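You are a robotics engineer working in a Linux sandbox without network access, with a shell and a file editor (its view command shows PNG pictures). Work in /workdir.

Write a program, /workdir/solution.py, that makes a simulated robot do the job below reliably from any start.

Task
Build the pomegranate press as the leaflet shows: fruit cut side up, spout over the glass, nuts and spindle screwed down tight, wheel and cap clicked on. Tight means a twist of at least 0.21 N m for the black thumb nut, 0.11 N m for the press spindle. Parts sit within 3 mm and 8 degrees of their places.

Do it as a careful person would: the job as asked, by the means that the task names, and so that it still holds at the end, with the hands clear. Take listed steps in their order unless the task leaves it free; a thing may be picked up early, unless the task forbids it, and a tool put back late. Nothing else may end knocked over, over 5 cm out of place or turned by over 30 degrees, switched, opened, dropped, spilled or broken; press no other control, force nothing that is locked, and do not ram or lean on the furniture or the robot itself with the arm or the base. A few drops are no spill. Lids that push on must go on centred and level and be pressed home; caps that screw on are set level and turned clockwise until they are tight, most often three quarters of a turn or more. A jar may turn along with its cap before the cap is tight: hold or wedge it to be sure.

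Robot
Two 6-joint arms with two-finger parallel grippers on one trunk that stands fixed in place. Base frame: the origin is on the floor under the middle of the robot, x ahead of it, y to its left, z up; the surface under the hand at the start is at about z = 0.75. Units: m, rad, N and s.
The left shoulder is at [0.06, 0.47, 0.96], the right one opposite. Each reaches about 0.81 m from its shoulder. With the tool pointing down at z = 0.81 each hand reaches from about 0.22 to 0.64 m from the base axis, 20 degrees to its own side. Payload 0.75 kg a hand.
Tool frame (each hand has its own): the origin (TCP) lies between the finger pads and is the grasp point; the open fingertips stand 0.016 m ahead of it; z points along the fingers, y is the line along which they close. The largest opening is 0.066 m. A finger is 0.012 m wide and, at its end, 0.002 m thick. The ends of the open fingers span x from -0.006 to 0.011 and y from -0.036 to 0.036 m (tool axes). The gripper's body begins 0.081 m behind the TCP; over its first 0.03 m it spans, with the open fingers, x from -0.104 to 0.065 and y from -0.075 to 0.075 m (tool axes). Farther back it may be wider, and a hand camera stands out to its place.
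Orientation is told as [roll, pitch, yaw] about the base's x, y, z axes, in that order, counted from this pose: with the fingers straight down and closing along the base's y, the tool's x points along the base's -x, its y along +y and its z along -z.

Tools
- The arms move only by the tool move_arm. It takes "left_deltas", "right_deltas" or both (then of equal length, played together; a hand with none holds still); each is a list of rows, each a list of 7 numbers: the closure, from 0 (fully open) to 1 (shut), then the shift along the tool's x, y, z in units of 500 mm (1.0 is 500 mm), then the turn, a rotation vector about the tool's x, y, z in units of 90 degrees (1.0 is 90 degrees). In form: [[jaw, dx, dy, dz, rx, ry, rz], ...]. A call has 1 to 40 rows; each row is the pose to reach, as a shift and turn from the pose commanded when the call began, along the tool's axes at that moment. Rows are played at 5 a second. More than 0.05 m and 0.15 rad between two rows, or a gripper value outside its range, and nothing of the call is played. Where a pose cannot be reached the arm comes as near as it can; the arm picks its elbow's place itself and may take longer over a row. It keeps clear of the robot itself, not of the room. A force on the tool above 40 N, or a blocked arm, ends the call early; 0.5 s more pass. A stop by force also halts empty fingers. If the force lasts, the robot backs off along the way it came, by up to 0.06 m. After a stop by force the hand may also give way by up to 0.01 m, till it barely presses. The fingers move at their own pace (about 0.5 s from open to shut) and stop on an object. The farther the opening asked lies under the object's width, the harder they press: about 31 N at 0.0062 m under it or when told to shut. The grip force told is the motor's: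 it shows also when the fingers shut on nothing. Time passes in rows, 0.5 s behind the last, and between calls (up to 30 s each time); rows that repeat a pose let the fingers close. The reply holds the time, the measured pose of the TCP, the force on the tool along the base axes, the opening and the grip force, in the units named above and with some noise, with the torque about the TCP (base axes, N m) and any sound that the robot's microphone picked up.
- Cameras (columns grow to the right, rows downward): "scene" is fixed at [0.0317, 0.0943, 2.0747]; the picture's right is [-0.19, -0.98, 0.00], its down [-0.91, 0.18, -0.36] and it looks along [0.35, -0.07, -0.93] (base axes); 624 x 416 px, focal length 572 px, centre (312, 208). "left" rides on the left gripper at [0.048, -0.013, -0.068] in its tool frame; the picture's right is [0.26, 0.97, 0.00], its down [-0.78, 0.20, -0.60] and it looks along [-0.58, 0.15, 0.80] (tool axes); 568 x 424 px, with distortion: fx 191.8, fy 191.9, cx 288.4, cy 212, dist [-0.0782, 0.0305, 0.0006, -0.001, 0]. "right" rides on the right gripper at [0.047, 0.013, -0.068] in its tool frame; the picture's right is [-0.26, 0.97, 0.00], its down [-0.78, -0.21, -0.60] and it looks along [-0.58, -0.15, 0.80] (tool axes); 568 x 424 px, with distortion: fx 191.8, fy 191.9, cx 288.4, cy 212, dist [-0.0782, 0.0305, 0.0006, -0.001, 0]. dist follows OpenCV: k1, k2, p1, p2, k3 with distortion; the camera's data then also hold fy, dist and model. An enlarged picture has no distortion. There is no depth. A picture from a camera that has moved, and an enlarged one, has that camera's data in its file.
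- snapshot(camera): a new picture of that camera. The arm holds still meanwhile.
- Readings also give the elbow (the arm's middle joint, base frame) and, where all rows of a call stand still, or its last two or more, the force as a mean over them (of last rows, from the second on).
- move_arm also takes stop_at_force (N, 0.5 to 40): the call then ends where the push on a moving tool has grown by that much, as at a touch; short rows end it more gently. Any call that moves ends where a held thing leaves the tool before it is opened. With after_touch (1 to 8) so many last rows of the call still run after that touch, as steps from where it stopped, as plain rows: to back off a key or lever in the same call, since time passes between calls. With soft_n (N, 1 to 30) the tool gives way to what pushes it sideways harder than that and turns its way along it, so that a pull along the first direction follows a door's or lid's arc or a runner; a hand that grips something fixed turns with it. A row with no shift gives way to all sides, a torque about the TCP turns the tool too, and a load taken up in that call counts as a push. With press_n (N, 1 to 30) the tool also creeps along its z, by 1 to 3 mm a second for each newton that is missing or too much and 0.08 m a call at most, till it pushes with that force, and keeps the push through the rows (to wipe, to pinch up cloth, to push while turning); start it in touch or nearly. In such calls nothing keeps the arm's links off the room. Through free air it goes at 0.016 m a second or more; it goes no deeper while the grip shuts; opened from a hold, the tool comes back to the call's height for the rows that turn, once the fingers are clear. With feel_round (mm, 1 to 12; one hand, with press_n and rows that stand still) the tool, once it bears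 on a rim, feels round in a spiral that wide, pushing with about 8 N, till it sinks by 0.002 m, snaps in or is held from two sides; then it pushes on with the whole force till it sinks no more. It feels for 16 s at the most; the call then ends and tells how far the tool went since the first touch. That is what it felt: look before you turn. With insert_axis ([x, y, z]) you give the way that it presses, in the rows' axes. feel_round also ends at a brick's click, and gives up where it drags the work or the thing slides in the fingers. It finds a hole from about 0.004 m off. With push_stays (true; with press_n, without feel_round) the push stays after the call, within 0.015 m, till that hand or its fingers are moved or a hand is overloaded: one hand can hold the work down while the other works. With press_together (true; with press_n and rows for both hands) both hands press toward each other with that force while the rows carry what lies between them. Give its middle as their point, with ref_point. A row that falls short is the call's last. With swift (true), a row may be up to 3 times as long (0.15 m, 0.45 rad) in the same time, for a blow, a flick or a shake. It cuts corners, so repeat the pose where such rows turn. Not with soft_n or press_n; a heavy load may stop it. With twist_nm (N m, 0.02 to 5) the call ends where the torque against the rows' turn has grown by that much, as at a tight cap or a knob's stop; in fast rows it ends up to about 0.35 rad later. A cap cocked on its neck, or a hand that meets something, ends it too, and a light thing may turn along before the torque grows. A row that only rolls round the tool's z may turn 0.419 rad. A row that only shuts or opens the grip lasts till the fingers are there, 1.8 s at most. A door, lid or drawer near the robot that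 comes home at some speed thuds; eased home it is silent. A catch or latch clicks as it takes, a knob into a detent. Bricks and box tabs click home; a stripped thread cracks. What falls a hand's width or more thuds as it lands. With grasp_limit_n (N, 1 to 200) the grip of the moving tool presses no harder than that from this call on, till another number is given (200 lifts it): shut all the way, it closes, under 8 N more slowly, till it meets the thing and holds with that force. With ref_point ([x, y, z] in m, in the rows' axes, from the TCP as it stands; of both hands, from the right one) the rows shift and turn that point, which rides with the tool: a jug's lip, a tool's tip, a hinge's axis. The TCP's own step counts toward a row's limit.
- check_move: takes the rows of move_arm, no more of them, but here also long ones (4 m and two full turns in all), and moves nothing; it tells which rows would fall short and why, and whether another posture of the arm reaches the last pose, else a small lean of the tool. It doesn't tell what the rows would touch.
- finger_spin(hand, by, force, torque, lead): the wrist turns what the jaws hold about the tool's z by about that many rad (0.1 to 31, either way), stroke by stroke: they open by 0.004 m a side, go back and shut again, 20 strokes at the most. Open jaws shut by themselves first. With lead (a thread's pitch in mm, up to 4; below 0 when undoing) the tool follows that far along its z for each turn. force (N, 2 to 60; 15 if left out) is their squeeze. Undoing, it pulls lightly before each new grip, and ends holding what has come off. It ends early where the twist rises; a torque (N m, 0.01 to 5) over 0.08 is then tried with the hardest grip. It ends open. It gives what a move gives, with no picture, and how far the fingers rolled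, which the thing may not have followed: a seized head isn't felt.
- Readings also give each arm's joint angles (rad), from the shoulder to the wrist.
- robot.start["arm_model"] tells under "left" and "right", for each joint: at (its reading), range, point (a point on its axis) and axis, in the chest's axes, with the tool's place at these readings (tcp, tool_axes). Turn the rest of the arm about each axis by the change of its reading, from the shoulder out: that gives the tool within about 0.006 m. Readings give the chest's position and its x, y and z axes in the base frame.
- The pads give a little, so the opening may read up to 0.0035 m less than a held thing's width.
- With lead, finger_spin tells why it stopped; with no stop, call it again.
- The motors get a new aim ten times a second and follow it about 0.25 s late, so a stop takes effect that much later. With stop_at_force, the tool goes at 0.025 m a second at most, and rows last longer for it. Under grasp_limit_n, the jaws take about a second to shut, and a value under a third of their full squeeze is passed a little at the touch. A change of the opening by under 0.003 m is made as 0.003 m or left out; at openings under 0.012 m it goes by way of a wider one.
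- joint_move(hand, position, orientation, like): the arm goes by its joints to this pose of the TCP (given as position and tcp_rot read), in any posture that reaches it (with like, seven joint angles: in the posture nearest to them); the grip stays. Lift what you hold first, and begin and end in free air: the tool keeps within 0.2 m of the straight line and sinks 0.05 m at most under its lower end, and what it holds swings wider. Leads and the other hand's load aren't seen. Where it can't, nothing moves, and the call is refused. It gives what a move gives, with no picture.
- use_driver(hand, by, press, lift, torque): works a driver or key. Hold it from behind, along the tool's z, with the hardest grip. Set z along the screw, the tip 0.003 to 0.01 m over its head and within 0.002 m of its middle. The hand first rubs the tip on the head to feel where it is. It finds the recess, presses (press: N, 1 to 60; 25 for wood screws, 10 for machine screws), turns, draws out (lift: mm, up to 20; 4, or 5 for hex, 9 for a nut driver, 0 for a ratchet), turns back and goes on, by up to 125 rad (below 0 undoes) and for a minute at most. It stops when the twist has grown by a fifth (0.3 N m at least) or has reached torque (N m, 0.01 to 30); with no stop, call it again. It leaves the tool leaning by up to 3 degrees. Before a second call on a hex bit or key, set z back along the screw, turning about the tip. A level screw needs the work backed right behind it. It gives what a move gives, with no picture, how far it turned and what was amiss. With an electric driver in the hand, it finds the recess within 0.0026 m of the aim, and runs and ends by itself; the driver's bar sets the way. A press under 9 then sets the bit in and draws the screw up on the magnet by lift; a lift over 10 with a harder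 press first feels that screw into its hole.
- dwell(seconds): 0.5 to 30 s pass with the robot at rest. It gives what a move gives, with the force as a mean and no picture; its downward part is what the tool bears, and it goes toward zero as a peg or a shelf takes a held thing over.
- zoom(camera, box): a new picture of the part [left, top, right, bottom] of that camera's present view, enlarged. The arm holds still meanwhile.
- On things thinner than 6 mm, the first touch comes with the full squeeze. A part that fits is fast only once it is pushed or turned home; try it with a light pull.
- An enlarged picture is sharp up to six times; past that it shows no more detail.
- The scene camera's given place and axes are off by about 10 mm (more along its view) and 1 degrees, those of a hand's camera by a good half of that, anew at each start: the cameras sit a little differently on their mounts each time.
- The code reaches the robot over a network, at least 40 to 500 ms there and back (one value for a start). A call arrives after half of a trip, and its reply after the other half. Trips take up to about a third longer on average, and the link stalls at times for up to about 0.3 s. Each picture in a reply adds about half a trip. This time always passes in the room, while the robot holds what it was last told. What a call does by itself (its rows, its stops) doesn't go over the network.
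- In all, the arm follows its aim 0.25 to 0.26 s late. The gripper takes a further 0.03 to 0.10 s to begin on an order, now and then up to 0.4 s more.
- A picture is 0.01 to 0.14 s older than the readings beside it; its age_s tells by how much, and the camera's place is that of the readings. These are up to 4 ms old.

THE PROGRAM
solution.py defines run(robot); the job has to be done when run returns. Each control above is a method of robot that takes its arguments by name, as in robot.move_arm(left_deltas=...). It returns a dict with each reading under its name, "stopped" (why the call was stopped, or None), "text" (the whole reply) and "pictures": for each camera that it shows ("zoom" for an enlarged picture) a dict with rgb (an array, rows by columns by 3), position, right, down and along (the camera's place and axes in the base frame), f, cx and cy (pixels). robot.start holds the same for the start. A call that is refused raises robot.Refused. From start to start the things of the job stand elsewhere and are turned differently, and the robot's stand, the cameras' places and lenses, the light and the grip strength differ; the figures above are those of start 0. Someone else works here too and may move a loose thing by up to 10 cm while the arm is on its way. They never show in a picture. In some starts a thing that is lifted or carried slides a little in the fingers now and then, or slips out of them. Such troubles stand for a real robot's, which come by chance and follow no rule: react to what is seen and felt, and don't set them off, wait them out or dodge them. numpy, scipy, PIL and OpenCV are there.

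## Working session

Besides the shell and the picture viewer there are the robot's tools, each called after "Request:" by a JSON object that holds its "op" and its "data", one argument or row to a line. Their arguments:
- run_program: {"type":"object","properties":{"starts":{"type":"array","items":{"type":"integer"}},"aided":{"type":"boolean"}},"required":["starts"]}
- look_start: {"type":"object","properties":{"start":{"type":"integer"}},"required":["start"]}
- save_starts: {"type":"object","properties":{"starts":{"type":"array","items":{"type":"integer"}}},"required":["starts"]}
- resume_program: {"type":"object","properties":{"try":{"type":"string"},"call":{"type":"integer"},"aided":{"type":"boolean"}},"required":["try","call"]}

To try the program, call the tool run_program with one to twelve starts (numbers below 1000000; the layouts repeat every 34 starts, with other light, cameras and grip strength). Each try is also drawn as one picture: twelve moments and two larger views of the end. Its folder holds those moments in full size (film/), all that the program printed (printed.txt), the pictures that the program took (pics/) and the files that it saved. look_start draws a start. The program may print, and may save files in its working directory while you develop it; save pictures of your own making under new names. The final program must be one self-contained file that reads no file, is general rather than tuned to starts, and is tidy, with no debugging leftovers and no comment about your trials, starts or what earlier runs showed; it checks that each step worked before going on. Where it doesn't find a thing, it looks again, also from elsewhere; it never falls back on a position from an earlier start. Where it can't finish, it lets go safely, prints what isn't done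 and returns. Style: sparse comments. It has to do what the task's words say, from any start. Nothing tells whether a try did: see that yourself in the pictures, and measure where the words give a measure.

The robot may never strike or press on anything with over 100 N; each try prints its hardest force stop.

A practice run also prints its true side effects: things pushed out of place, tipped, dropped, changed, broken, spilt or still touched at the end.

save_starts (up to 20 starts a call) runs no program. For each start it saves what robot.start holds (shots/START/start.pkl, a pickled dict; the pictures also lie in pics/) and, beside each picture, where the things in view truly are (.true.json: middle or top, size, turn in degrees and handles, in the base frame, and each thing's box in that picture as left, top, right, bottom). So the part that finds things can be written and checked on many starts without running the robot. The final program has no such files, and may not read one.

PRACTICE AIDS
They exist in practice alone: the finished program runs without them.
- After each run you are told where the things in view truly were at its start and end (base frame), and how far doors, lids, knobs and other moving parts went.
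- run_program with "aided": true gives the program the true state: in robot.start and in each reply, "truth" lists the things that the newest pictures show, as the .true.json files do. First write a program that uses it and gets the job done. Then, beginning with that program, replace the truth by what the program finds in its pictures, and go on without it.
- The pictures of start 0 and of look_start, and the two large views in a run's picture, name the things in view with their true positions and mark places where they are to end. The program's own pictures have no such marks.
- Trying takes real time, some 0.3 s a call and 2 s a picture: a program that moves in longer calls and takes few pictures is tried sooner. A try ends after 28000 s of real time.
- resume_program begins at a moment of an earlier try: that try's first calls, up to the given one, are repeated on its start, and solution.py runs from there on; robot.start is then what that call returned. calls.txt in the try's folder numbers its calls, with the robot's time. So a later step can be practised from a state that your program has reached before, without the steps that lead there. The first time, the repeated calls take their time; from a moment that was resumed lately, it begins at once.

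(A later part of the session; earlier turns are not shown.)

Request:
{"op": "run_program", "data": {
  "starts": [0,1,3,4,6,7,8,9,10,11,12,13],
  "aided": true
}}

```text
start 0: the program ran to its end; ended at 308 s after 211 calls; force stops 0; side effects: none; picture: runs/035_start0/film.png
truly, at the start (base frame, m): red press base middle [0.505, 0.005, 0.846], turned -95.0 degrees; small juice glass middle [0.382, 0.265, 0.771], turned 33.0 degrees; small steel strainer middle [0.345, -0.037, 0.761], turned 24.0 degrees; steel juice pan middle [0.503, 0.194, 0.76], turned -165.0 degrees; white drain disc middle [0.73, 0.274, 0.754], turned 107.0 degrees; pomegranate half middle [0.371, 0.162, 0.763], turned 133.0 degrees; perforated press basket middle [0.358, 0.353, 0.775], turned -76.0 degrees; black press plate middle [0.496, 0.364, 0.765], turned 66.0 degrees; red crossbar middle [0.399, -0.231, 0.763], turned -78.0 degrees; press column middle [0.527, -0.154, 0.83], turned -89.0 degrees; brass washer middle [0.474, -0.17, 0.77], turned -89.0 degrees; press column middle [0.528, -0.209, 0.83], turned -89.0 degrees; brass washer middle [0.475, -0.23, 0.77], turned -89.0 degrees; black thumb nut middle [0.609, -0.141, 0.758], turned -152.0 degrees; black thumb nut middle [0.312, -0.152, 0.758], turned 76.0 degrees; press spindle middle [0.618, -0.278, 0.762], turned 153.0 degrees
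truly, at the end (base frame, m): red press base middle [0.344, -0.023, 0.846], turned -90.0 degrees; small juice glass middle [0.289, -0.023, 0.787], turned 77.0 degrees; small steel strainer middle [0.291, -0.204, 0.761], turned 21.0 degrees; steel juice pan middle [0.503, 0.194, 0.76], turned -165.0 degrees; white drain disc middle [0.73, 0.274, 0.754], turned 107.0 degrees; pomegranate half middle [0.371, 0.162, 0.763], turned 133.0 degrees; perforated press basket middle [0.358, 0.353, 0.775], turned -76.0 degrees; black press plate middle [0.496, 0.364, 0.765], turned 66.0 degrees; red crossbar middle [0.399, -0.231, 0.763], turned -78.0 degrees; press column middle [0.527, -0.154, 0.83], turned -89.0 degrees; brass washer middle [0.474, -0.17, 0.77], turned -89.0 degrees; press column middle [0.528, -0.209, 0.83], turned -89.0 degrees; brass washer middle [0.475, -0.23, 0.77], turned -89.0 degrees; black thumb nut middle [0.609, -0.141, 0.758], turned -152.0 degrees; black thumb nut middle [0.312, -0.152, 0.758], turned 76.0 degrees; press spindle middle [0.618, -0.278, 0.762], turned 153.0 degrees

start 1: the program ran to its end; ended at 559 s after 332 calls; force stops 0; side effects: none; picture: runs/035_start1/film.png
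truly, at the start (base frame, m): red press base middle [0.594, -0.047, 0.846], turned -96.0 degrees; small juice glass middle [0.409, -0.005, 0.771], turned -175.0 degrees; small steel strainer middle [0.323, -0.051, 0.761], turned 116.0 degrees; steel juice pan middle [0.481, 0.162, 0.76], turned -103.0 degrees; white drain disc middle [0.329, 0.133, 0.754], turned 20.0 degrees; pomegranate half middle [0.341, 0.302, 0.763], turned 5.0 degrees; perforated press basket middle [0.54, 0.294, 0.775], turned 107.0 degrees; black press plate middle [0.445, 0.279, 0.765], turned -13.0 degrees; red crossbar middle [0.398, -0.2, 0.763], turned 62.0 degrees; press column middle [0.562, -0.208, 0.83], turned -95.0 degrees; brass washer middle [0.507, -0.219, 0.77], turned -95.0 degrees; press column middle [0.557, -0.263, 0.83], turned -95.0 degrees; brass washer middle [0.503, -0.279, 0.77], turned -95.0 degrees; black thumb nut middle [0.415, -0.327, 0.758], turned -44.0 degrees; black thumb nut middle [0.403, -0.074, 0.758], turned 54.0 degrees; press spindle middle [0.502, -0.39, 0.764], turned -65.0 degrees
truly, at the end (base frame, m): red press base middle [0.347, -0.036, 0.846], turned -92.0 degrees; small juice glass middle [0.292, -0.034, 0.787], turned -116.0 degrees; small steel strainer middle [0.35, -0.176, 0.767], turned 91.0 degrees; steel juice pan middle [0.481, 0.162, 0.76], turned -103.0 degrees; white drain disc middle [0.329, 0.133, 0.754], turned 20.0 degrees; pomegranate half middle [0.341, 0.302, 0.763], turned 5.0 degrees; perforated press basket middle [0.54, 0.294, 0.775], turned 107.0 degrees; black press plate middle [0.445, 0.279, 0.765], turned -13.0 degrees; red crossbar middle [0.361, -0.278, 0.763], turned 0.0 degrees; press column middle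 [0.542, -0.204, 0.83], turned -91.0 degrees; brass washer middle [0.489, -0.218, 0.77], turned -91.0 degrees; press column middle [0.541, -0.259, 0.83], turned -94.0 degrees; brass washer middle [0.488, -0.278, 0.77], turned -90.0 degrees; black thumb nut middle [0.415, -0.327, 0.758], turned -44.0 degrees; black thumb nut middle [0.43, -0.191, 0.758], turned 54.0 degrees; press spindle middle [0.499, -0.387, 0.765], turned -74.0 degrees

start 3: the program ran to its end; ended at 380 s after 216 calls; force stops 0; side effects: none; picture: runs/035_start3/film.png
truly, at the start (base frame, m): red press base middle [0.502, 0.0, 0.846], turned -90.0 degrees; small juice glass middle [0.312, 0.089, 0.771], turned 97.0 degrees; small steel strainer middle [0.635, -0.08, 0.761], turned 31.0 degrees; steel juice pan middle [0.555, 0.176, 0.76], turned -110.0 degrees; white drain disc middle [0.42, 0.324, 0.754], turned -21.0 degrees; pomegranate half middle [0.398, 0.192, 0.763], turned -39.0 degrees; perforated press basket middle [0.646, 0.354, 0.775], turned -69.0 degrees; black press plate middle [0.538, 0.314, 0.765], turned 165.0 degrees; red crossbar middle [0.41, -0.235, 0.763], turned -90.0 degrees; press column middle [0.517, -0.179, 0.83], turned -88.0 degrees; brass washer middle [0.465, -0.196, 0.77], turned -88.0 degrees; press column middle [0.519, -0.234, 0.83], turned -88.0 degrees; brass washer middle [0.467, -0.256, 0.77], turned -88.0 degrees; black thumb nut middle [0.627, -0.216, 0.758], turned 79.0 degrees; black thumb nut middle [0.324, -0.175, 0.758], turned 170.0 degrees; press spindle middle [0.364, -0.102, 0.762], turned -28.0 degrees
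truly, at the end (base frame, m): red press base middle [0.351, 0.036, 0.846], turned -86.0 degrees; small juice glass middle [0.297, 0.032, 0.787], turned 102.0 degrees; small steel strainer middle [0.635, -0.08, 0.761], turned 31.0 degrees; steel juice pan middle [0.555, 0.176, 0.76], turned -110.0 degrees; white drain disc middle [0.42, 0.324, 0.754], turned -21.0 degrees; pomegranate half middle [0.398, 0.192, 0.763], turned -39.0 degrees; perforated press basket middle [0.646, 0.354, 0.775], turned -69.0 degrees; black press plate middle [0.538, 0.314, 0.765], turned 165.0 degrees; red crossbar middle [0.41, -0.235, 0.763], turned -90.0 degrees; press column middle [0.517, -0.179, 0.83], turned -88.0 degrees; brass washer middle [0.465, -0.196, 0.77], turned -88.0 degrees; press column middle [0.519, -0.234, 0.83], turned -88.0 degrees; brass washer middle [0.467, -0.256, 0.77], turned -88.0 degrees; black thumb nut middle [0.627, -0.216, 0.758], turned 79.0 degrees; black thumb nut middle [0.324, -0.175, 0.758], turned 170.0 degrees; press spindle middle [0.308, -0.115, 0.761], turned -89.0 degrees

start 4: the program ran to its end; ended at 313 s after 181 calls; force stops 0; side effects: none; picture: runs/035_start4/film.png
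truly, at the start (base frame, m): red press base middle [0.479, -0.013, 0.846], turned -93.0 degrees; small juice glass middle [0.309, 0.183, 0.771], turned -28.0 degrees; small steel strainer middle [0.322, 0.01, 0.761], turned 88.0 degrees; steel juice pan middle [0.59, 0.162, 0.76], turned -95.0 degrees; white drain disc middle [0.448, 0.35, 0.754], turned -121.0 degrees; pomegranate half middle [0.332, 0.29, 0.763], turned 89.0 degrees; perforated press basket middle [0.467, 0.23, 0.775], turned -179.0 degrees; black press plate middle [0.655, 0.338, 0.765], turned -13.0 degrees; red crossbar middle [0.415, -0.224, 0.763], turned -88.0 degrees; press column middle [0.545, -0.16, 0.83], turned -90.0 degrees; brass washer middle [0.492, -0.175, 0.77], turned -90.0 degrees; press column middle [0.545, -0.215, 0.83], turned -90.0 degrees; brass washer middle [0.492, -0.235, 0.77], turned -90.0 degrees; black thumb nut middle [0.386, 0.124, 0.758], turned 27.0 degrees; black thumb nut middle [0.621, -0.121, 0.758], turned -128.0 degrees; press spindle middle [0.428, -0.349, 0.762], turned 20.0 degrees
truly, at the end (base frame, m): red press base middle [0.342, -0.028, 0.846], turned -91.0 degrees; small juice glass middle [0.288, -0.029, 0.787], turned -74.0 degrees; small steel strainer middle [0.295, 0.117, 0.761], turned 87.0 degrees; steel juice pan middle [0.59, 0.162, 0.76], turned -95.0 degrees; white drain disc middle [0.448, 0.35, 0.754], turned -121.0 degrees; pomegranate half middle [0.332, 0.29, 0.763], turned 89.0 degrees; perforated press basket middle [0.467, 0.23, 0.775], turned -179.0 degrees; black press plate middle [0.655, 0.338, 0.765], turned -13.0 degrees; red crossbar middle [0.415, -0.224, 0.763], turned -88.0 degrees; press column middle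 [0.545, -0.16, 0.83], turned -90.0 degrees; brass washer middle [0.492, -0.175, 0.77], turned -90.0 degrees; press column middle [0.545, -0.215, 0.83], turned -90.0 degrees; brass washer middle [0.492, -0.235, 0.77], turned -90.0 degrees; black thumb nut middle [0.386, 0.124, 0.758], turned 27.0 degrees; black thumb nut middle [0.621, -0.121, 0.758], turned -128.0 degrees; press spindle middle [0.428, -0.349, 0.762], turned 20.0 degrees

start 6: the program ran to its end; ended at 490 s after 317 calls; force stops 0; side effects: none; picture: runs/035_start6/film.png
truly, at the start (base frame, m): red press base middle [0.561, 0.12, 0.846], turned -98.0 degrees; small juice glass middle [0.374, 0.184, 0.771], turned -16.0 degrees; small steel strainer middle [0.331, 0.003, 0.761], turned -77.0 degrees; steel juice pan middle [0.504, 0.331, 0.76], turned -18.0 degrees; white drain disc middle [0.335, 0.284, 0.754], turned -156.0 degrees; pomegranate half middle [0.35, 0.379, 0.763], turned 79.0 degrees; perforated press basket middle [0.48, 0.462, 0.775], turned -104.0 degrees; black press plate middle [0.373, 0.469, 0.765], turned 30.0 degrees; red crossbar middle [0.41, -0.135, 0.763], turned -90.0 degrees; press column middle [0.533, -0.076, 0.83], turned -96.0 degrees; brass washer middle [0.479, -0.086, 0.77], turned -96.0 degrees; press column middle [0.528, -0.131, 0.83], turned -96.0 degrees; brass washer middle [0.473, -0.146, 0.77], turned -96.0 degrees; black thumb nut middle [0.412, 0.086, 0.758], turned 10.0 degrees; black thumb nut middle [0.426, -0.001, 0.758], turned -128.0 degrees; press spindle middle [0.639, -0.085, 0.762], turned -41.0 degrees
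truly, at the end (base frame, m): red press base middle [0.377, 0.141, 0.846], turned -80.0 degrees; small juice glass middle [0.323, 0.131, 0.787], turned -36.0 degrees; small steel strainer middle [0.331, 0.003, 0.761], turned -77.0 degrees; steel juice pan middle [0.504, 0.331, 0.76], turned -18.0 degrees; white drain disc middle [0.335, 0.284, 0.754], turned -156.0 degrees; pomegranate half middle [0.35, 0.379, 0.763], turned 79.0 degrees; perforated press basket middle [0.48, 0.462, 0.775], turned -104.0 degrees; black press plate middle [0.373, 0.469, 0.765], turned 30.0 degrees; red crossbar middle [0.41, -0.135, 0.763], turned -90.0 degrees; press column middle [0.533, -0.076, 0.83], turned -96.0 degrees; brass washer middle [0.479, -0.086, 0.77], turned -96.0 degrees; press column middle [0.528, -0.131, 0.83], turned -96.0 degrees; brass washer middle [0.473, -0.146, 0.77], turned -96.0 degrees; black thumb nut middle [0.297, -0.062, 0.758], turned 9.0 degrees; black thumb nut middle [0.426, -0.001, 0.758], turned -128.0 degrees; press spindle middle [0.639, -0.085, 0.762], turned -41.0 degrees

start 7: the program ran to its end; ended at 422 s after 244 calls; force stops 0; side effects: none; picture: runs/035_start7/film.png
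truly, at the start (base frame, m): red press base middle [0.52, -0.002, 0.846], turned -100.0 degrees; small juice glass middle [0.301, 0.086, 0.771], turned -47.0 degrees; small steel strainer middle [0.323, 0.193, 0.761], turned 118.0 degrees; steel juice pan middle [0.567, 0.191, 0.76], turned -84.0 degrees; white drain disc middle [0.475, 0.332, 0.754], turned 150.0 degrees; pomegranate half middle [0.431, 0.174, 0.763], turned 177.0 degrees; perforated press basket middle [0.631, 0.346, 0.775], turned -38.0 degrees; black press plate middle [0.33, 0.294, 0.765], turned -58.0 degrees; red crossbar middle [0.437, -0.22, 0.763], turned -74.0 degrees; press column middle [0.593, -0.172, 0.83], turned -75.0 degrees; brass washer middle [0.545, -0.2, 0.77], turned -75.0 degrees; press column middle [0.607, -0.225, 0.83], turned -75.0 degrees; brass washer middle [0.561, -0.258, 0.77], turned -75.0 degrees; black thumb nut middle [0.33, -0.038, 0.758], turned 44.0 degrees; black thumb nut middle [0.322, -0.218, 0.758], turned -102.0 degrees; press spindle middle [0.683, -0.321, 0.766], turned -14.0 degrees
truly, at the end (base frame, m): red press base middle [0.345, 0.034, 0.846], turned -87.0 degrees; small juice glass middle [0.291, 0.032, 0.787], turned -30.0 degrees; small steel strainer middle [0.323, 0.193, 0.761], turned 118.0 degrees; steel juice pan middle [0.567, 0.191, 0.76], turned -84.0 degrees; white drain disc middle [0.475, 0.332, 0.754], turned 150.0 degrees; pomegranate half middle [0.431, 0.174, 0.763], turned 177.0 degrees; perforated press basket middle [0.631, 0.346, 0.775], turned -38.0 degrees; black press plate middle [0.33, 0.294, 0.765], turned -58.0 degrees; red crossbar middle [0.437, -0.22, 0.763], turned -74.0 degrees; press column middle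 [0.593, -0.172, 0.83], turned -75.0 degrees; brass washer middle [0.545, -0.2, 0.77], turned -75.0 degrees; press column middle [0.607, -0.225, 0.83], turned -75.0 degrees; brass washer middle [0.561, -0.258, 0.77], turned -75.0 degrees; black thumb nut middle [0.363, -0.11, 0.758], turned 44.0 degrees; black thumb nut middle [0.322, -0.218, 0.758], turned -102.0 degrees; press spindle middle [0.683, -0.321, 0.766], turned -14.0 degrees

start 8: the program ran to its end; ended at 483 s after 276 calls; force stops 0; side effects: none; picture: runs/035_start8/film.png
truly, at the start (base frame, m): red press base middle [0.547, 0.078, 0.846], turned -104.0 degrees; small juice glass middle [0.358, 0.161, 0.771], turned -18.0 degrees; small steel strainer middle [0.358, 0.08, 0.761], turned -69.0 degrees; steel juice pan middle [0.619, 0.339, 0.76], turned 166.0 degrees; white drain disc middle [0.435, 0.269, 0.754], turned 137.0 degrees; pomegranate half middle [0.312, 0.309, 0.763], turned -83.0 degrees; perforated press basket middle [0.466, 0.392, 0.775], turned 135.0 degrees; black press plate middle [0.323, 0.402, 0.765], turned 74.0 degrees; red crossbar middle [0.41, -0.185, 0.763], turned -90.0 degrees; press column middle [0.549, -0.109, 0.83], turned -88.0 degrees; brass washer middle [0.496, -0.126, 0.77], turned -88.0 degrees; press column middle [0.551, -0.164, 0.83], turned -88.0 degrees; brass washer middle [0.498, -0.186, 0.77], turned -88.0 degrees; black thumb nut middle [0.314, -0.046, 0.758], turned 178.0 degrees; black thumb nut middle [0.33, -0.137, 0.758], turned 149.0 degrees; press spindle middle [0.481, -0.228, 0.766], turned -177.0 degrees
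truly, at the end (base frame, m): red press base middle [0.351, 0.038, 0.846], turned -93.0 degrees; small juice glass middle [0.295, 0.041, 0.787], turned -7.0 degrees; small steel strainer middle [0.299, 0.198, 0.761], turned -72.0 degrees; steel juice pan middle [0.619, 0.339, 0.76], turned 166.0 degrees; white drain disc middle [0.435, 0.269, 0.754], turned 137.0 degrees; pomegranate half middle [0.312, 0.309, 0.763], turned -83.0 degrees; perforated press basket middle [0.466, 0.392, 0.775], turned 135.0 degrees; black press plate middle [0.323, 0.402, 0.765], turned 74.0 degrees; red crossbar middle [0.41, -0.185, 0.763], turned -90.0 degrees; press column middle [0.549, -0.109, 0.83], turned -88.0 degrees; brass washer middle [0.496, -0.126, 0.77], turned -88.0 degrees; press column middle [0.551, -0.164, 0.83], turned -88.0 degrees; brass washer middle [0.498, -0.186, 0.77], turned -88.0 degrees; black thumb nut middle [0.339, -0.088, 0.758], turned 178.0 degrees; black thumb nut middle [0.33, -0.137, 0.758], turned 149.0 degrees; press spindle middle [0.481, -0.228, 0.766], turned -177.0 degrees

start 9: the program ran to its end; ended at 498 s after 253 calls; force stops 0; side effects: none; picture: runs/035_start9/film.png
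truly, at the start (base frame, m): red press base middle [0.497, -0.014, 0.846], turned -90.0 degrees; small juice glass middle [0.305, 0.084, 0.771], turned -95.0 degrees; small steel strainer middle [0.346, 0.003, 0.761], turned -139.0 degrees; steel juice pan middle [0.585, 0.214, 0.76], turned -90.0 degrees; white drain disc middle [0.456, 0.2, 0.754], turned -108.0 degrees; pomegranate half middle [0.326, 0.256, 0.763], turned -41.0 degrees; perforated press basket middle [0.658, 0.085, 0.775], turned 173.0 degrees; black press plate middle [0.537, 0.332, 0.765], turned -69.0 degrees; red crossbar middle [0.426, -0.246, 0.763], turned -90.0 degrees; press column middle [0.534, -0.168, 0.83], turned -88.0 degrees; brass washer middle [0.482, -0.185, 0.77], turned -88.0 degrees; press column middle [0.536, -0.223, 0.83], turned -88.0 degrees; brass washer middle [0.484, -0.245, 0.77], turned -88.0 degrees; black thumb nut middle [0.336, -0.16, 0.758], turned -39.0 degrees; black thumb nut middle [0.616, -0.175, 0.758], turned 169.0 degrees; press spindle middle [0.51, -0.357, 0.762], turned 176.0 degrees
truly, at the end (base frame, m): red press base middle [0.352, 0.036, 0.846], turned -86.0 degrees; small juice glass middle [0.298, 0.032, 0.787], turned -90.0 degrees; small steel strainer middle [0.296, -0.112, 0.761], turned -138.0 degrees; steel juice pan middle [0.585, 0.214, 0.76], turned -90.0 degrees; white drain disc middle [0.456, 0.2, 0.754], turned -108.0 degrees; pomegranate half middle [0.326, 0.256, 0.763], turned -41.0 degrees; perforated press basket middle [0.658, 0.085, 0.775], turned 173.0 degrees; black press plate middle [0.537, 0.332, 0.765], turned -69.0 degrees; red crossbar middle [0.426, -0.246, 0.763], turned -90.0 degrees; press column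 middle [0.534, -0.168, 0.83], turned -88.0 degrees; brass washer middle [0.482, -0.185, 0.77], turned -88.0 degrees; press column middle [0.536, -0.223, 0.83], turned -88.0 degrees; brass washer middle [0.484, -0.245, 0.77], turned -88.0 degrees; black thumb nut middle [0.336, -0.16, 0.758], turned -39.0 degrees; black thumb nut middle [0.616, -0.175, 0.758], turned 169.0 degrees; press spindle middle [0.51, -0.357, 0.762], turned 176.0 degrees

start 10: the program ran to its end; ended at 320 s after 186 calls; force stops 0; side effects: none; picture: runs/035_start10/film.png
truly, at the start (base frame, m): red press base middle [0.511, -0.009, 0.846], turned -97.0 degrees; small juice glass middle [0.347, 0.37, 0.771], turned -102.0 degrees; small steel strainer middle [0.484, 0.267, 0.761], turned -33.0 degrees; steel juice pan middle [0.519, 0.165, 0.76], turned -91.0 degrees; white drain disc middle [0.348, 0.16, 0.754], turned -122.0 degrees; pomegranate half middle [0.308, 0.284, 0.763], turned -92.0 degrees; perforated press basket middle [0.637, 0.349, 0.775], turned 64.0 degrees; black press plate middle [0.447, 0.363, 0.765], turned -46.0 degrees; red crossbar middle [0.41, -0.244, 0.763], turned -82.0 degrees; press column middle [0.536, -0.169, 0.83], turned -84.0 degrees; brass washer middle [0.485, -0.189, 0.77], turned -84.0 degrees; press column middle [0.542, -0.223, 0.83], turned -84.0 degrees; brass washer middle [0.491, -0.249, 0.77], turned -84.0 degrees; black thumb nut middle [0.314, -0.193, 0.758], turned -105.0 degrees; black thumb nut middle [0.614, -0.165, 0.758], turned 177.0 degrees; press spindle middle [0.514, -0.35, 0.765], turned -8.0 degrees
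truly, at the end (base frame, m): red press base middle [0.345, -0.037, 0.846], turned -94.0 degrees; small juice glass middle [0.291, -0.033, 0.787], turned -107.0 degrees; small steel strainer middle [0.484, 0.267, 0.761], turned -33.0 degrees; steel juice pan middle [0.519, 0.165, 0.76], turned -91.0 degrees; white drain disc middle [0.348, 0.16, 0.754], turned -122.0 degrees; pomegranate half middle [0.308, 0.284, 0.763], turned -92.0 degrees; perforated press basket middle [0.637, 0.349, 0.775], turned 64.0 degrees; black press plate middle [0.447, 0.363, 0.765], turned -46.0 degrees; red crossbar middle [0.41, -0.244, 0.763], turned -82.0 degrees; press column middle [0.536, -0.169, 0.83], turned -84.0 degrees; brass washer middle [0.485, -0.189, 0.77], turned -84.0 degrees; press column middle [0.542, -0.223, 0.83], turned -84.0 degrees; brass washer middle [0.491, -0.249, 0.77], turned -84.0 degrees; black thumb nut middle [0.314, -0.193, 0.758], turned -105.0 degrees; black thumb nut middle [0.614, -0.165, 0.758], turned 177.0 degrees; press spindle middle [0.514, -0.35, 0.765], turned -8.0 degrees

start 11: the program ran to its end; ended at 480 s after 264 calls; force stops 0; side effects: none; picture: runs/035_start11/film.png
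truly, at the start (base frame, m): red press base middle [0.514, -0.007, 0.846], turned -87.0 degrees; small juice glass middle [0.432, 0.23, 0.771], turned -12.0 degrees; small steel strainer middle [0.357, 0.12, 0.761], turned 138.0 degrees; steel juice pan middle [0.594, 0.222, 0.76], turned -52.0 degrees; white drain disc middle [0.346, 0.368, 0.754], turned 115.0 degrees; pomegranate half middle [0.308, 0.27, 0.763], turned -84.0 degrees; perforated press basket middle [0.607, 0.361, 0.775], turned 27.0 degrees; black press plate middle [0.433, 0.349, 0.765], turned -10.0 degrees; red crossbar middle [0.402, -0.25, 0.763], turned -92.0 degrees; press column middle [0.541, -0.164, 0.83], turned -85.0 degrees; brass washer middle [0.49, -0.184, 0.77], turned -85.0 degrees; press column middle [0.546, -0.219, 0.83], turned -85.0 degrees; brass washer middle [0.495, -0.244, 0.77], turned -85.0 degrees; black thumb nut middle [0.624, -0.151, 0.758], turned -161.0 degrees; black thumb nut middle [0.309, -0.21, 0.758], turned 7.0 degrees; press spindle middle [0.385, 0.025, 0.762], turned -75.0 degrees
truly, at the end (base frame, m): red press base middle [0.34, -0.031, 0.846], turned -91.0 degrees; small juice glass middle [0.285, -0.029, 0.787], turned -118.0 degrees; small steel strainer middle [0.357, 0.12, 0.761], turned 138.0 degrees; steel juice pan middle [0.594, 0.222, 0.76], turned -52.0 degrees; white drain disc middle [0.346, 0.368, 0.754], turned 115.0 degrees; pomegranate half middle [0.308, 0.27, 0.763], turned -84.0 degrees; perforated press basket middle [0.607, 0.361, 0.775], turned 27.0 degrees; black press plate middle [0.433, 0.349, 0.765], turned -10.0 degrees; red crossbar middle [0.402, -0.25, 0.763], turned -92.0 degrees; press column middle [0.541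, -0.164, 0.83], turned -85.0 degrees; brass washer middle [0.49, -0.184, 0.77], turned -85.0 degrees; press column middle [0.546, -0.219, 0.83], turned -85.0 degrees; brass washer middle [0.495, -0.244, 0.77], turned -85.0 degrees; black thumb nut middle [0.624, -0.151, 0.758], turned -161.0 degrees; black thumb nut middle [0.309, -0.21, 0.758], turned 7.0 degrees; press spindle middle [0.411, 0.143, 0.761], turned -134.0 degrees
Setback with the glass: the wheel is not where it was

start 12: the program ran to its end; ended at 368 s after 213 calls; force stops 0; side effects: none; picture: runs/035_start12/film.png
truly, at the start (base frame, m): red press base middle [0.523, 0.142, 0.846], turned -88.0 degrees; small juice glass middle [0.297, 0.441, 0.771], turned 28.0 degrees; small steel strainer middle [0.348, 0.209, 0.761], turned -71.0 degrees; steel juice pan middle [0.527, 0.338, 0.76], turned -63.0 degrees; white drain disc middle [0.382, 0.298, 0.754], turned -105.0 degrees; pomegranate half middle [0.43, 0.522, 0.763], turned 81.0 degrees; perforated press basket middle [0.526, 0.471, 0.775], turned 161.0 degrees; black press plate middle [0.4, 0.436, 0.765], turned 178.0 degrees; red crossbar middle [0.367, -0.073, 0.763], turned -91.0 degrees; press column middle [0.491, -0.004, 0.83], turned -91.0 degrees; brass washer middle [0.437, -0.019, 0.77], turned -91.0 degrees; press column middle [0.49, -0.059, 0.83], turned -91.0 degrees; brass washer middle [0.436, -0.079, 0.77], turned -91.0 degrees; black thumb nut middle [0.323, 0.091, 0.758], turned -10.0 degrees; black thumb nut middle [0.581, -0.133, 0.758], turned 125.0 degrees; press spindle middle [0.439, -0.125, 0.771], turned 43.0 degrees
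truly, at the end (base frame, m): red press base middle [0.304, 0.129, 0.846], turned -85.0 degrees; small juice glass middle [0.25, 0.125, 0.787], turned 3.0 degrees; small steel strainer middle [0.287, 0.295, 0.761], turned -74.0 degrees; steel juice pan middle [0.527, 0.338, 0.76], turned -63.0 degrees; white drain disc middle [0.382, 0.298, 0.754], turned -105.0 degrees; pomegranate half middle [0.43, 0.522, 0.763], turned 81.0 degrees; perforated press basket middle [0.526, 0.471, 0.775], turned 161.0 degrees; black press plate middle [0.4, 0.436, 0.765], turned 178.0 degrees; red crossbar middle [0.367, -0.073, 0.763], turned -91.0 degrees; press column middle [0.491, -0.004, 0.83], turned -91.0 degrees; brass washer middle [0.437, -0.019, 0.77], turned -91.0 degrees; press column middle [0.49, -0.06, 0.83], turned -94.0 degrees; brass washer middle [0.436, -0.079, 0.77], turned -91.0 degrees; black thumb nut middle [0.291, -0.023, 0.758], turned -10.0 degrees; black thumb nut middle [0.581, -0.133, 0.758], turned 125.0 degrees; press spindle middle [0.441, -0.127, 0.771], turned -1.0 degrees

start 13: the program ran to its end; ended at 436 s after 277 calls; force stops 0; side effects: none; picture: runs/035_start13/film.png
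truly, at the start (base frame, m): red press base middle [0.452, 0.081, 0.846], turned -90.0 degrees; small juice glass middle [0.473, 0.275, 0.771], turned -135.0 degrees; small steel strainer middle [0.287, 0.13, 0.761], turned -162.0 degrees; steel juice pan middle [0.63, 0.401, 0.76], turned 76.0 degrees; white drain disc middle [0.322, 0.261, 0.754], turned 133.0 degrees; pomegranate half middle [0.336, 0.354, 0.763], turned 160.0 degrees; perforated press basket middle [0.405, 0.466, 0.775], turned -2.0 degrees; black press plate middle [0.479, 0.369, 0.765], turned -122.0 degrees; red crossbar middle [0.394, -0.135, 0.763], turned -95.0 degrees; press column middle [0.524, -0.066, 0.83], turned -92.0 degrees; brass washer middle [0.471, -0.079, 0.77], turned -92.0 degrees; press column middle [0.523, -0.121, 0.83], turned -92.0 degrees; brass washer middle [0.469, -0.139, 0.77], turned -92.0 degrees; black thumb nut middle [0.28, 0.063, 0.758], turned -102.0 degrees; black thumb nut middle [0.284, -0.043, 0.758], turned 58.0 degrees; press spindle middle [0.608, 0.013, 0.762], turned 64.0 degrees
truly, at the end (base frame, m): red press base middle [0.307, 0.085, 0.846], turned -89.0 degrees; small juice glass middle [0.253, 0.084, 0.787], turned -147.0 degrees; small steel strainer middle [0.251, 0.232, 0.761], turned 169.0 degrees; steel juice pan middle [0.63, 0.401, 0.76], turned 76.0 degrees; white drain disc middle [0.322, 0.261, 0.754], turned 133.0 degrees; pomegranate half middle [0.336, 0.354, 0.763], turned 160.0 degrees; perforated press basket middle [0.405, 0.466, 0.775], turned -2.0 degrees; black press plate middle [0.479, 0.369, 0.765], turned -122.0 degrees; red crossbar middle [0.394, -0.135, 0.763], turned -95.0 degrees; press column middle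 [0.524, -0.066, 0.83], turned -92.0 degrees; brass washer middle [0.471, -0.079, 0.77], turned -92.0 degrees; press column middle [0.523, -0.121, 0.83], turned -92.0 degrees; brass washer middle [0.469, -0.139, 0.77], turned -92.0 degrees; black thumb nut middle [0.236, -0.041, 0.758], turned -147.0 degrees; black thumb nut middle [0.284, -0.043, 0.758], turned 58.0 degrees; press spindle middle [0.608, 0.013, 0.762], turned 64.0 degrees
```

```bash
cd /workdir; tail -qn1 runs/035_*/log.txt | cut -c1-200 | sort | uniq -c; ./L 035_start1 150 | grep -v 'settle\|sight [lr]\|found\|fingers' | cut -c1-130 | head -90
```

```text
     12 ENDED ['step', 'step', 'install', 'inspect', 'truly'] TypeError('can only concatenate list (not "int") to list') 2448
=== checkpoint 65 cpu 8 next glass
  base 0.59 [ 0.1  0.   0.1  0.  -0.   0. ]
  rack 0.73 [ 0.   0.  -0.6  0.  -0.   0. ]
stand [378. -40.] way ['glass', 'strainer', 'crossbar', 'nut']
pick glass left az 90 tilt -12 1
  sight glass score 0.60 n 439 surprise 1.6 [-1.2  1.1  1.3 -0.   0.2 -0. ]
  sight glass score 0.57 n 491 surprise 0.2 [-0.2 -0.2  0.4 -0.2  0.3  0.1]
  sink [ 0.9 -0.9  1.7 -0.3 -0.3 -0.3]
=== checkpoint 92 cpu 21 next glass
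  base 0.58 [ 0.1  0.   0.1  0.  -0.   0. ]
  rack 0.73 [ 0.  -0.  -0.6  0.  -0.   0. ]
stand [378. -40.] way ['strainer', 'crossbar', 'nut']
pick strainer right az 330 tilt 0 1
  sight strainer score 0.64 n 833 surprise 0.2 [0.5 0.5 0.3 0.1 0.1 0. ]
  sight strainer score 0.66 n 883 surprise 0.1 [-0.2  0.1  0.3  0.2  0.   0. ]
  sink [ 2.1  1.7  1.1  0.8 -0.5  0.1]
=== checkpoint 127 cpu 32 next glass
  base 0.58 [ 0.1  0.   0.1  0.  -0.   0. ]
  rack 0.73 [ 0.   0.  -0.6  0.  -0.   0. ]
stand [378. -40.] way ['crossbar', 'nut']
pick crossbar right az 120 tilt 0 1
  sight crossbar score 0.62 n 261 surprise 0.6 [-1.1  0.8  0.8 -0.1 -0.1 -0.1]
  sight crossbar score 0.73 n 244 surprise 0.1 [ 0.3 -0.6 -0.1 -0.6 -0.3 -0.1]
  sink [ 1.4 -0.2  0.9  0.1 -0.2 -0.1]
=== checkpoint 163 cpu 43 next glass
  base 0.58 [ 0.1  0.1  0.   0.  -0.   0. ]
  rack 0.73 [ 0.   0.  -0.6  0.  -0.   0. ]
stand [378. -40.] way ['nut']
pick nut right az 165 tilt 0 1
  sight nut score 0.69 n 318 surprise 1.4 [-0.   0.9  1.4  0.1  0.2  0. ]
  sight nut score 0.70 n 309 surprise 0.2 [ 0.2  0.  -0.5  0.2 -0.   0. ]
  sink [ 1.2  0.4  0.8  0.5 -0.5 -0.2]
=== checkpoint 196 cpu 54 next glass
  base 0.58 [ 0.1  0.1  0.1  0.  -0.   0. ]
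  rack 0.73 [ 0.  -0.  -0.6  0.  -0.   0. ]
stand [378. -40.] way []
drag [(np.float64(0.1), 60, np.float64(0.87)), (np.float64(0.15), 41, np.float64(1.0))]
  sight press score 0.60 n 381 surprise 0.5 [-1.9 -0.6  0.  -0.1  0.2 -0.4]
  sight press score 0.52 n 508 surprise 1.0 [ 2.5  0.9  1.2  0.2 -0.1  0.1]
  sight press score 0.62 n 430 surprise 6.5 [10.  -2.4 -0.4 -0.1  0.3 -9.9]
=== checkpoint 240 cpu 61 next glass
  base 0.66 [ 2.1 -0.2  0.5  0.  -0.   0.3]
  rack 0.10 [-0.6  0.   0.4  0.  -0.1  0.9]
  rack anew 0.70 [-14.9   2.3  -0.7   0.1   0.    3.9]
stand [378. -40.] way []
drag [(np.float64(0.11), 41, np.float64(1.0)), (np.float64(0.13), 12, np.float64(1.0))]
  sight press score 0.58 n 427 surprise 0.3 [ 1.8 -0.7  0.4  0.   0.1  0.1]
  sight press score 0.49 n 477 surprise 0.4 [ 0.5  1.6 -0.1 -0.2 -0.   0.1]
  hauled [ 7.6  1.4  0.   0.  -0.  -1.7]
  hauled [ 1.   1.3  0.   0.  -0.  -1.4]
  sight press score 0.56 n 457 surprise 0.5 [-1.1  1.4  0.6  0.1  0.2 -0.4]
=== checkpoint 283 cpu 68 next glass
  base 0.68 [ 0.4 -0.9  0.5  0.   0.   0.2]
  rack 0.69 [-0.   0.1 -0.5  0.1  0.  -0. ]
plan glass [(0.6, True)]
pick glass left az 105 tilt -12 1
  sight glass score 0.57 n 441 surprise 1.7 [-1.6  1.3  1.6 -0.   0.2 -0. ]
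  vantage 0.86 [-0.  0. 15.]
  sight glass score 0.59 n 475 surprise 0.0 [ 0.1 -0.1 -0.  -0.2 -0.1  0. ]
  sight press score 0.48 n 2788 surprise 0.9 [-0.6 -0.4  0.9 -0.1  0.3  0.1]
  sink [ 0.5 -1.1  1.  -0.3 -0.2  0.2]
  sight press score 0.53 n 1797 surprise 1.4 [ 0.4  0.2  1.4 -0.1  0.2 -0.3]
  sight glass score 0.59 n 498 surprise 0.4 [-0.5 -1.   0.6 -0.  -0.2  0. ]
ENDED ['step', 'step', 'install', 'inspect', 'truly'] TypeError('can only concatenate list (not "int") to list') 2448
```

```bash
cd /workdir && cat debug.py && cat m_run.py && cat build.py && wc -l src/*
```

```text
import pickle, time, os, sys, traceback
np.set_printoptions(precision=1, suppress=True, linewidth=200)
_LOG = []
def log(*a):
    with open('log.txt', 'a') as f: print(*a, file=f)
def mmdeg(d): return np.round(np.array(d) / np.repeat([MM, DEG], 3)[:len(d)], 1)
_N = [0]
def keep(view, items, tag):
    img = view.rgb.copy()
    for (shape, T), col in zip(items, itertools.cycle([(0, 255, 0), (0, 255, 255), (255, 0, 255), (255, 255, 0)])):
        p, _ = outline(view, shape, T, (), 5)
        for u in np.round(view.pixels(apply(T, p))).astype(int): img[u[1], u[0]] = col
    os.makedirs('k', exist_ok=True); _N[0] += 1
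    cv2.imwrite(f'k/{_N[0]:03d}_{tag}.png', img[::-1, ::-1, ::-1])
    pickle.dump(dict(jpg=cv2.imencode('.png', view.rgb)[1], f=view.f, cx=view.centre[0] + .5, cy=view.centre[1] + .5, T=view.T, poses=[T for _, T in items]), open(f'k/{_N[0]:03d}_{tag}.pkl', 'wb'))
    log(f'  [k {_N[0]}]')
def said(reply):
    return ' | '.join(l for l in reply['text'].split('\n') if 'out of reach' in l or l and not l.startswith(('left', 'right', 'chest', 'time', 'truth', 'The picture')))[:300]
class Counted:
    def __init__(s, robot, n=0): s.r, s.n, s.start, s.Refused, s.truth = robot, n, robot.start, robot.Refused, None
    def __getattr__(s, k):
        f = getattr(s.r, k)
        def call(**a):
            s.n += 1
            r = f(**a); s.truth = r.get('truth') or s.truth
            return r
        return call
class _P(pickle.Pickler):
    def persistent_id(s, o):
        if isinstance(o, Counted): return 'robot'
        if isinstance(o, Kind): return [k for k in KINDS if KINDS[k] is o][0]
        if isinstance(o, type) and o.__name__ in globals() and globals()[o.__name__] is o and o.__module__ == Thing.__module__: return 'class ' + o.__name__
def checkpoint(cell):
    log(f'=== checkpoint {cell.robot.n} cpu {time.process_time():.0f} next {cell.to_do[0].name if cell.to_do else None}')
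    with open(f'state{cell.robot.n}.pkl', 'wb') as f: _P(f).dump(cell)
def restore(path, robot):
    class U(pickle.Unpickler):
        def persistent_load(s, k): return robot if k == 'robot' else None if k == 'none' else globals().get(k[6:], Ground) if k.startswith('class ') else KINDS[k]
    return U(open(path, 'rb')).load()
def begin(robot):
    if robot.start['time_s'] > 1:
        run_, n = open('/workdir/resume.txt').read().split()
        c = restore(f'/workdir/runs/{run_}/state{n}.pkl', Counted(robot, int(n)))
        old, c.to_do = c.to_do, seats()[len(seats()) - len(c.to_do):]
        if old: c.to_do[0].started = getattr(old[0], 'started', getattr(old[0], 'thing', None))
        for t in c.things:
            t.__dict__.setdefault('seat', None)
            if old and t.seat is old[0]: t.seat = c.to_do[0]
        return c
    return Builder(Counted(robot))
def show(c, tag, *watch):
    T = c.robot.truth or []
    T = T['things'] if isinstance(T, dict) else T
    log(tag, [(x['name'][-8:], x['centre'], x.get('yaw'), x.get('tilt')) for x in T if any(k in x['name'] for k in watch)])
def truly(c, thing):
    T = c.robot.truth or []
    T = T['things'] if isinstance(T, dict) else T
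    key = {'plate': 'press plate', 'pan': 'juice pan', 'fruit': 'pomegranate half'}.get(thing.name, thing.name)
    b = [x for x in T if 'press base' in x['name']]; m = [x for x in T if key in x['name']]
    if not b or not m: return ''
    x = min(m, key=lambda x: norm(np.array(x['centre']) - thing.T[:3, 3]))
    B = frame(b[0]['centre'], rz(b[0]['yaw'] * DEG)) @ frame((0, 0.0285, -0.096))
    p = apply(inv(B), x['centre'] + (rz(x['yaw'] * DEG) @ (0, 0.017, 0) if thing.name == 'pan' else 0)) * 1e3
    return f"TRUE {p[:2]} foot {x['foot_top_z'][0] * 1e3 - 750:.0f} tilt {x['tilt']} yaw {(x['yaw'] - b[0]['yaw'] + 180) % 360 - 180}"
def run(robot):
    c = begin(robot)
    stop = open('/workdir/stop.txt').read().strip()
    old = Builder.step
    def step(s):
        if s.to_do[0].name == stop: raise SystemError('stop')
        return old(s)
    Builder.step = step
    try:
        c.build()
        c.stand_back()
        log('FINISHED', [s.name for s in c.to_do])
    except Exception as e:
        log('ENDED', [f.name for f in traceback.extract_tb(e.__traceback__)][2:], repr(e), traceback.extract_tb(e.__traceback__)[-1].lineno)
"""build.py [extra.py ...]: development build; build.py final: the clean program."""
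import glob,sys,re
final=sys.argv[1:]==['final']
text=''.join(open(f).read() for f in sorted(glob.glob('/workdir/src/*.py')))
if final:
    text=''.join(l for l in text.splitlines(True) if not l.rstrip().endswith('#DBG'))
else:
    text+='\n\n'+open('/workdir/debug.py').read()+''.join('\n\n'+open(f).read() for f in sys.argv[1:])
compile(text,'solution.py','exec')
open('/workdir/solution.py','w').write(text)
print(len(text.splitlines()),'lines')
   132 src/a_geom.py
   119 src/b_shapes.py
   173 src/c_models.py
   222 src/d_vision.py
   364 src/e_arm.py
   187 src/f_plan.py
   279 src/g_survey.py
   230 src/h_cell.py
   211 src/i_skills.py
   146 src/j1_drag.py
   112 src/j2_fit.py
    62 src/j3_screw.py
   146 src/k_job.py
  2383 total
```

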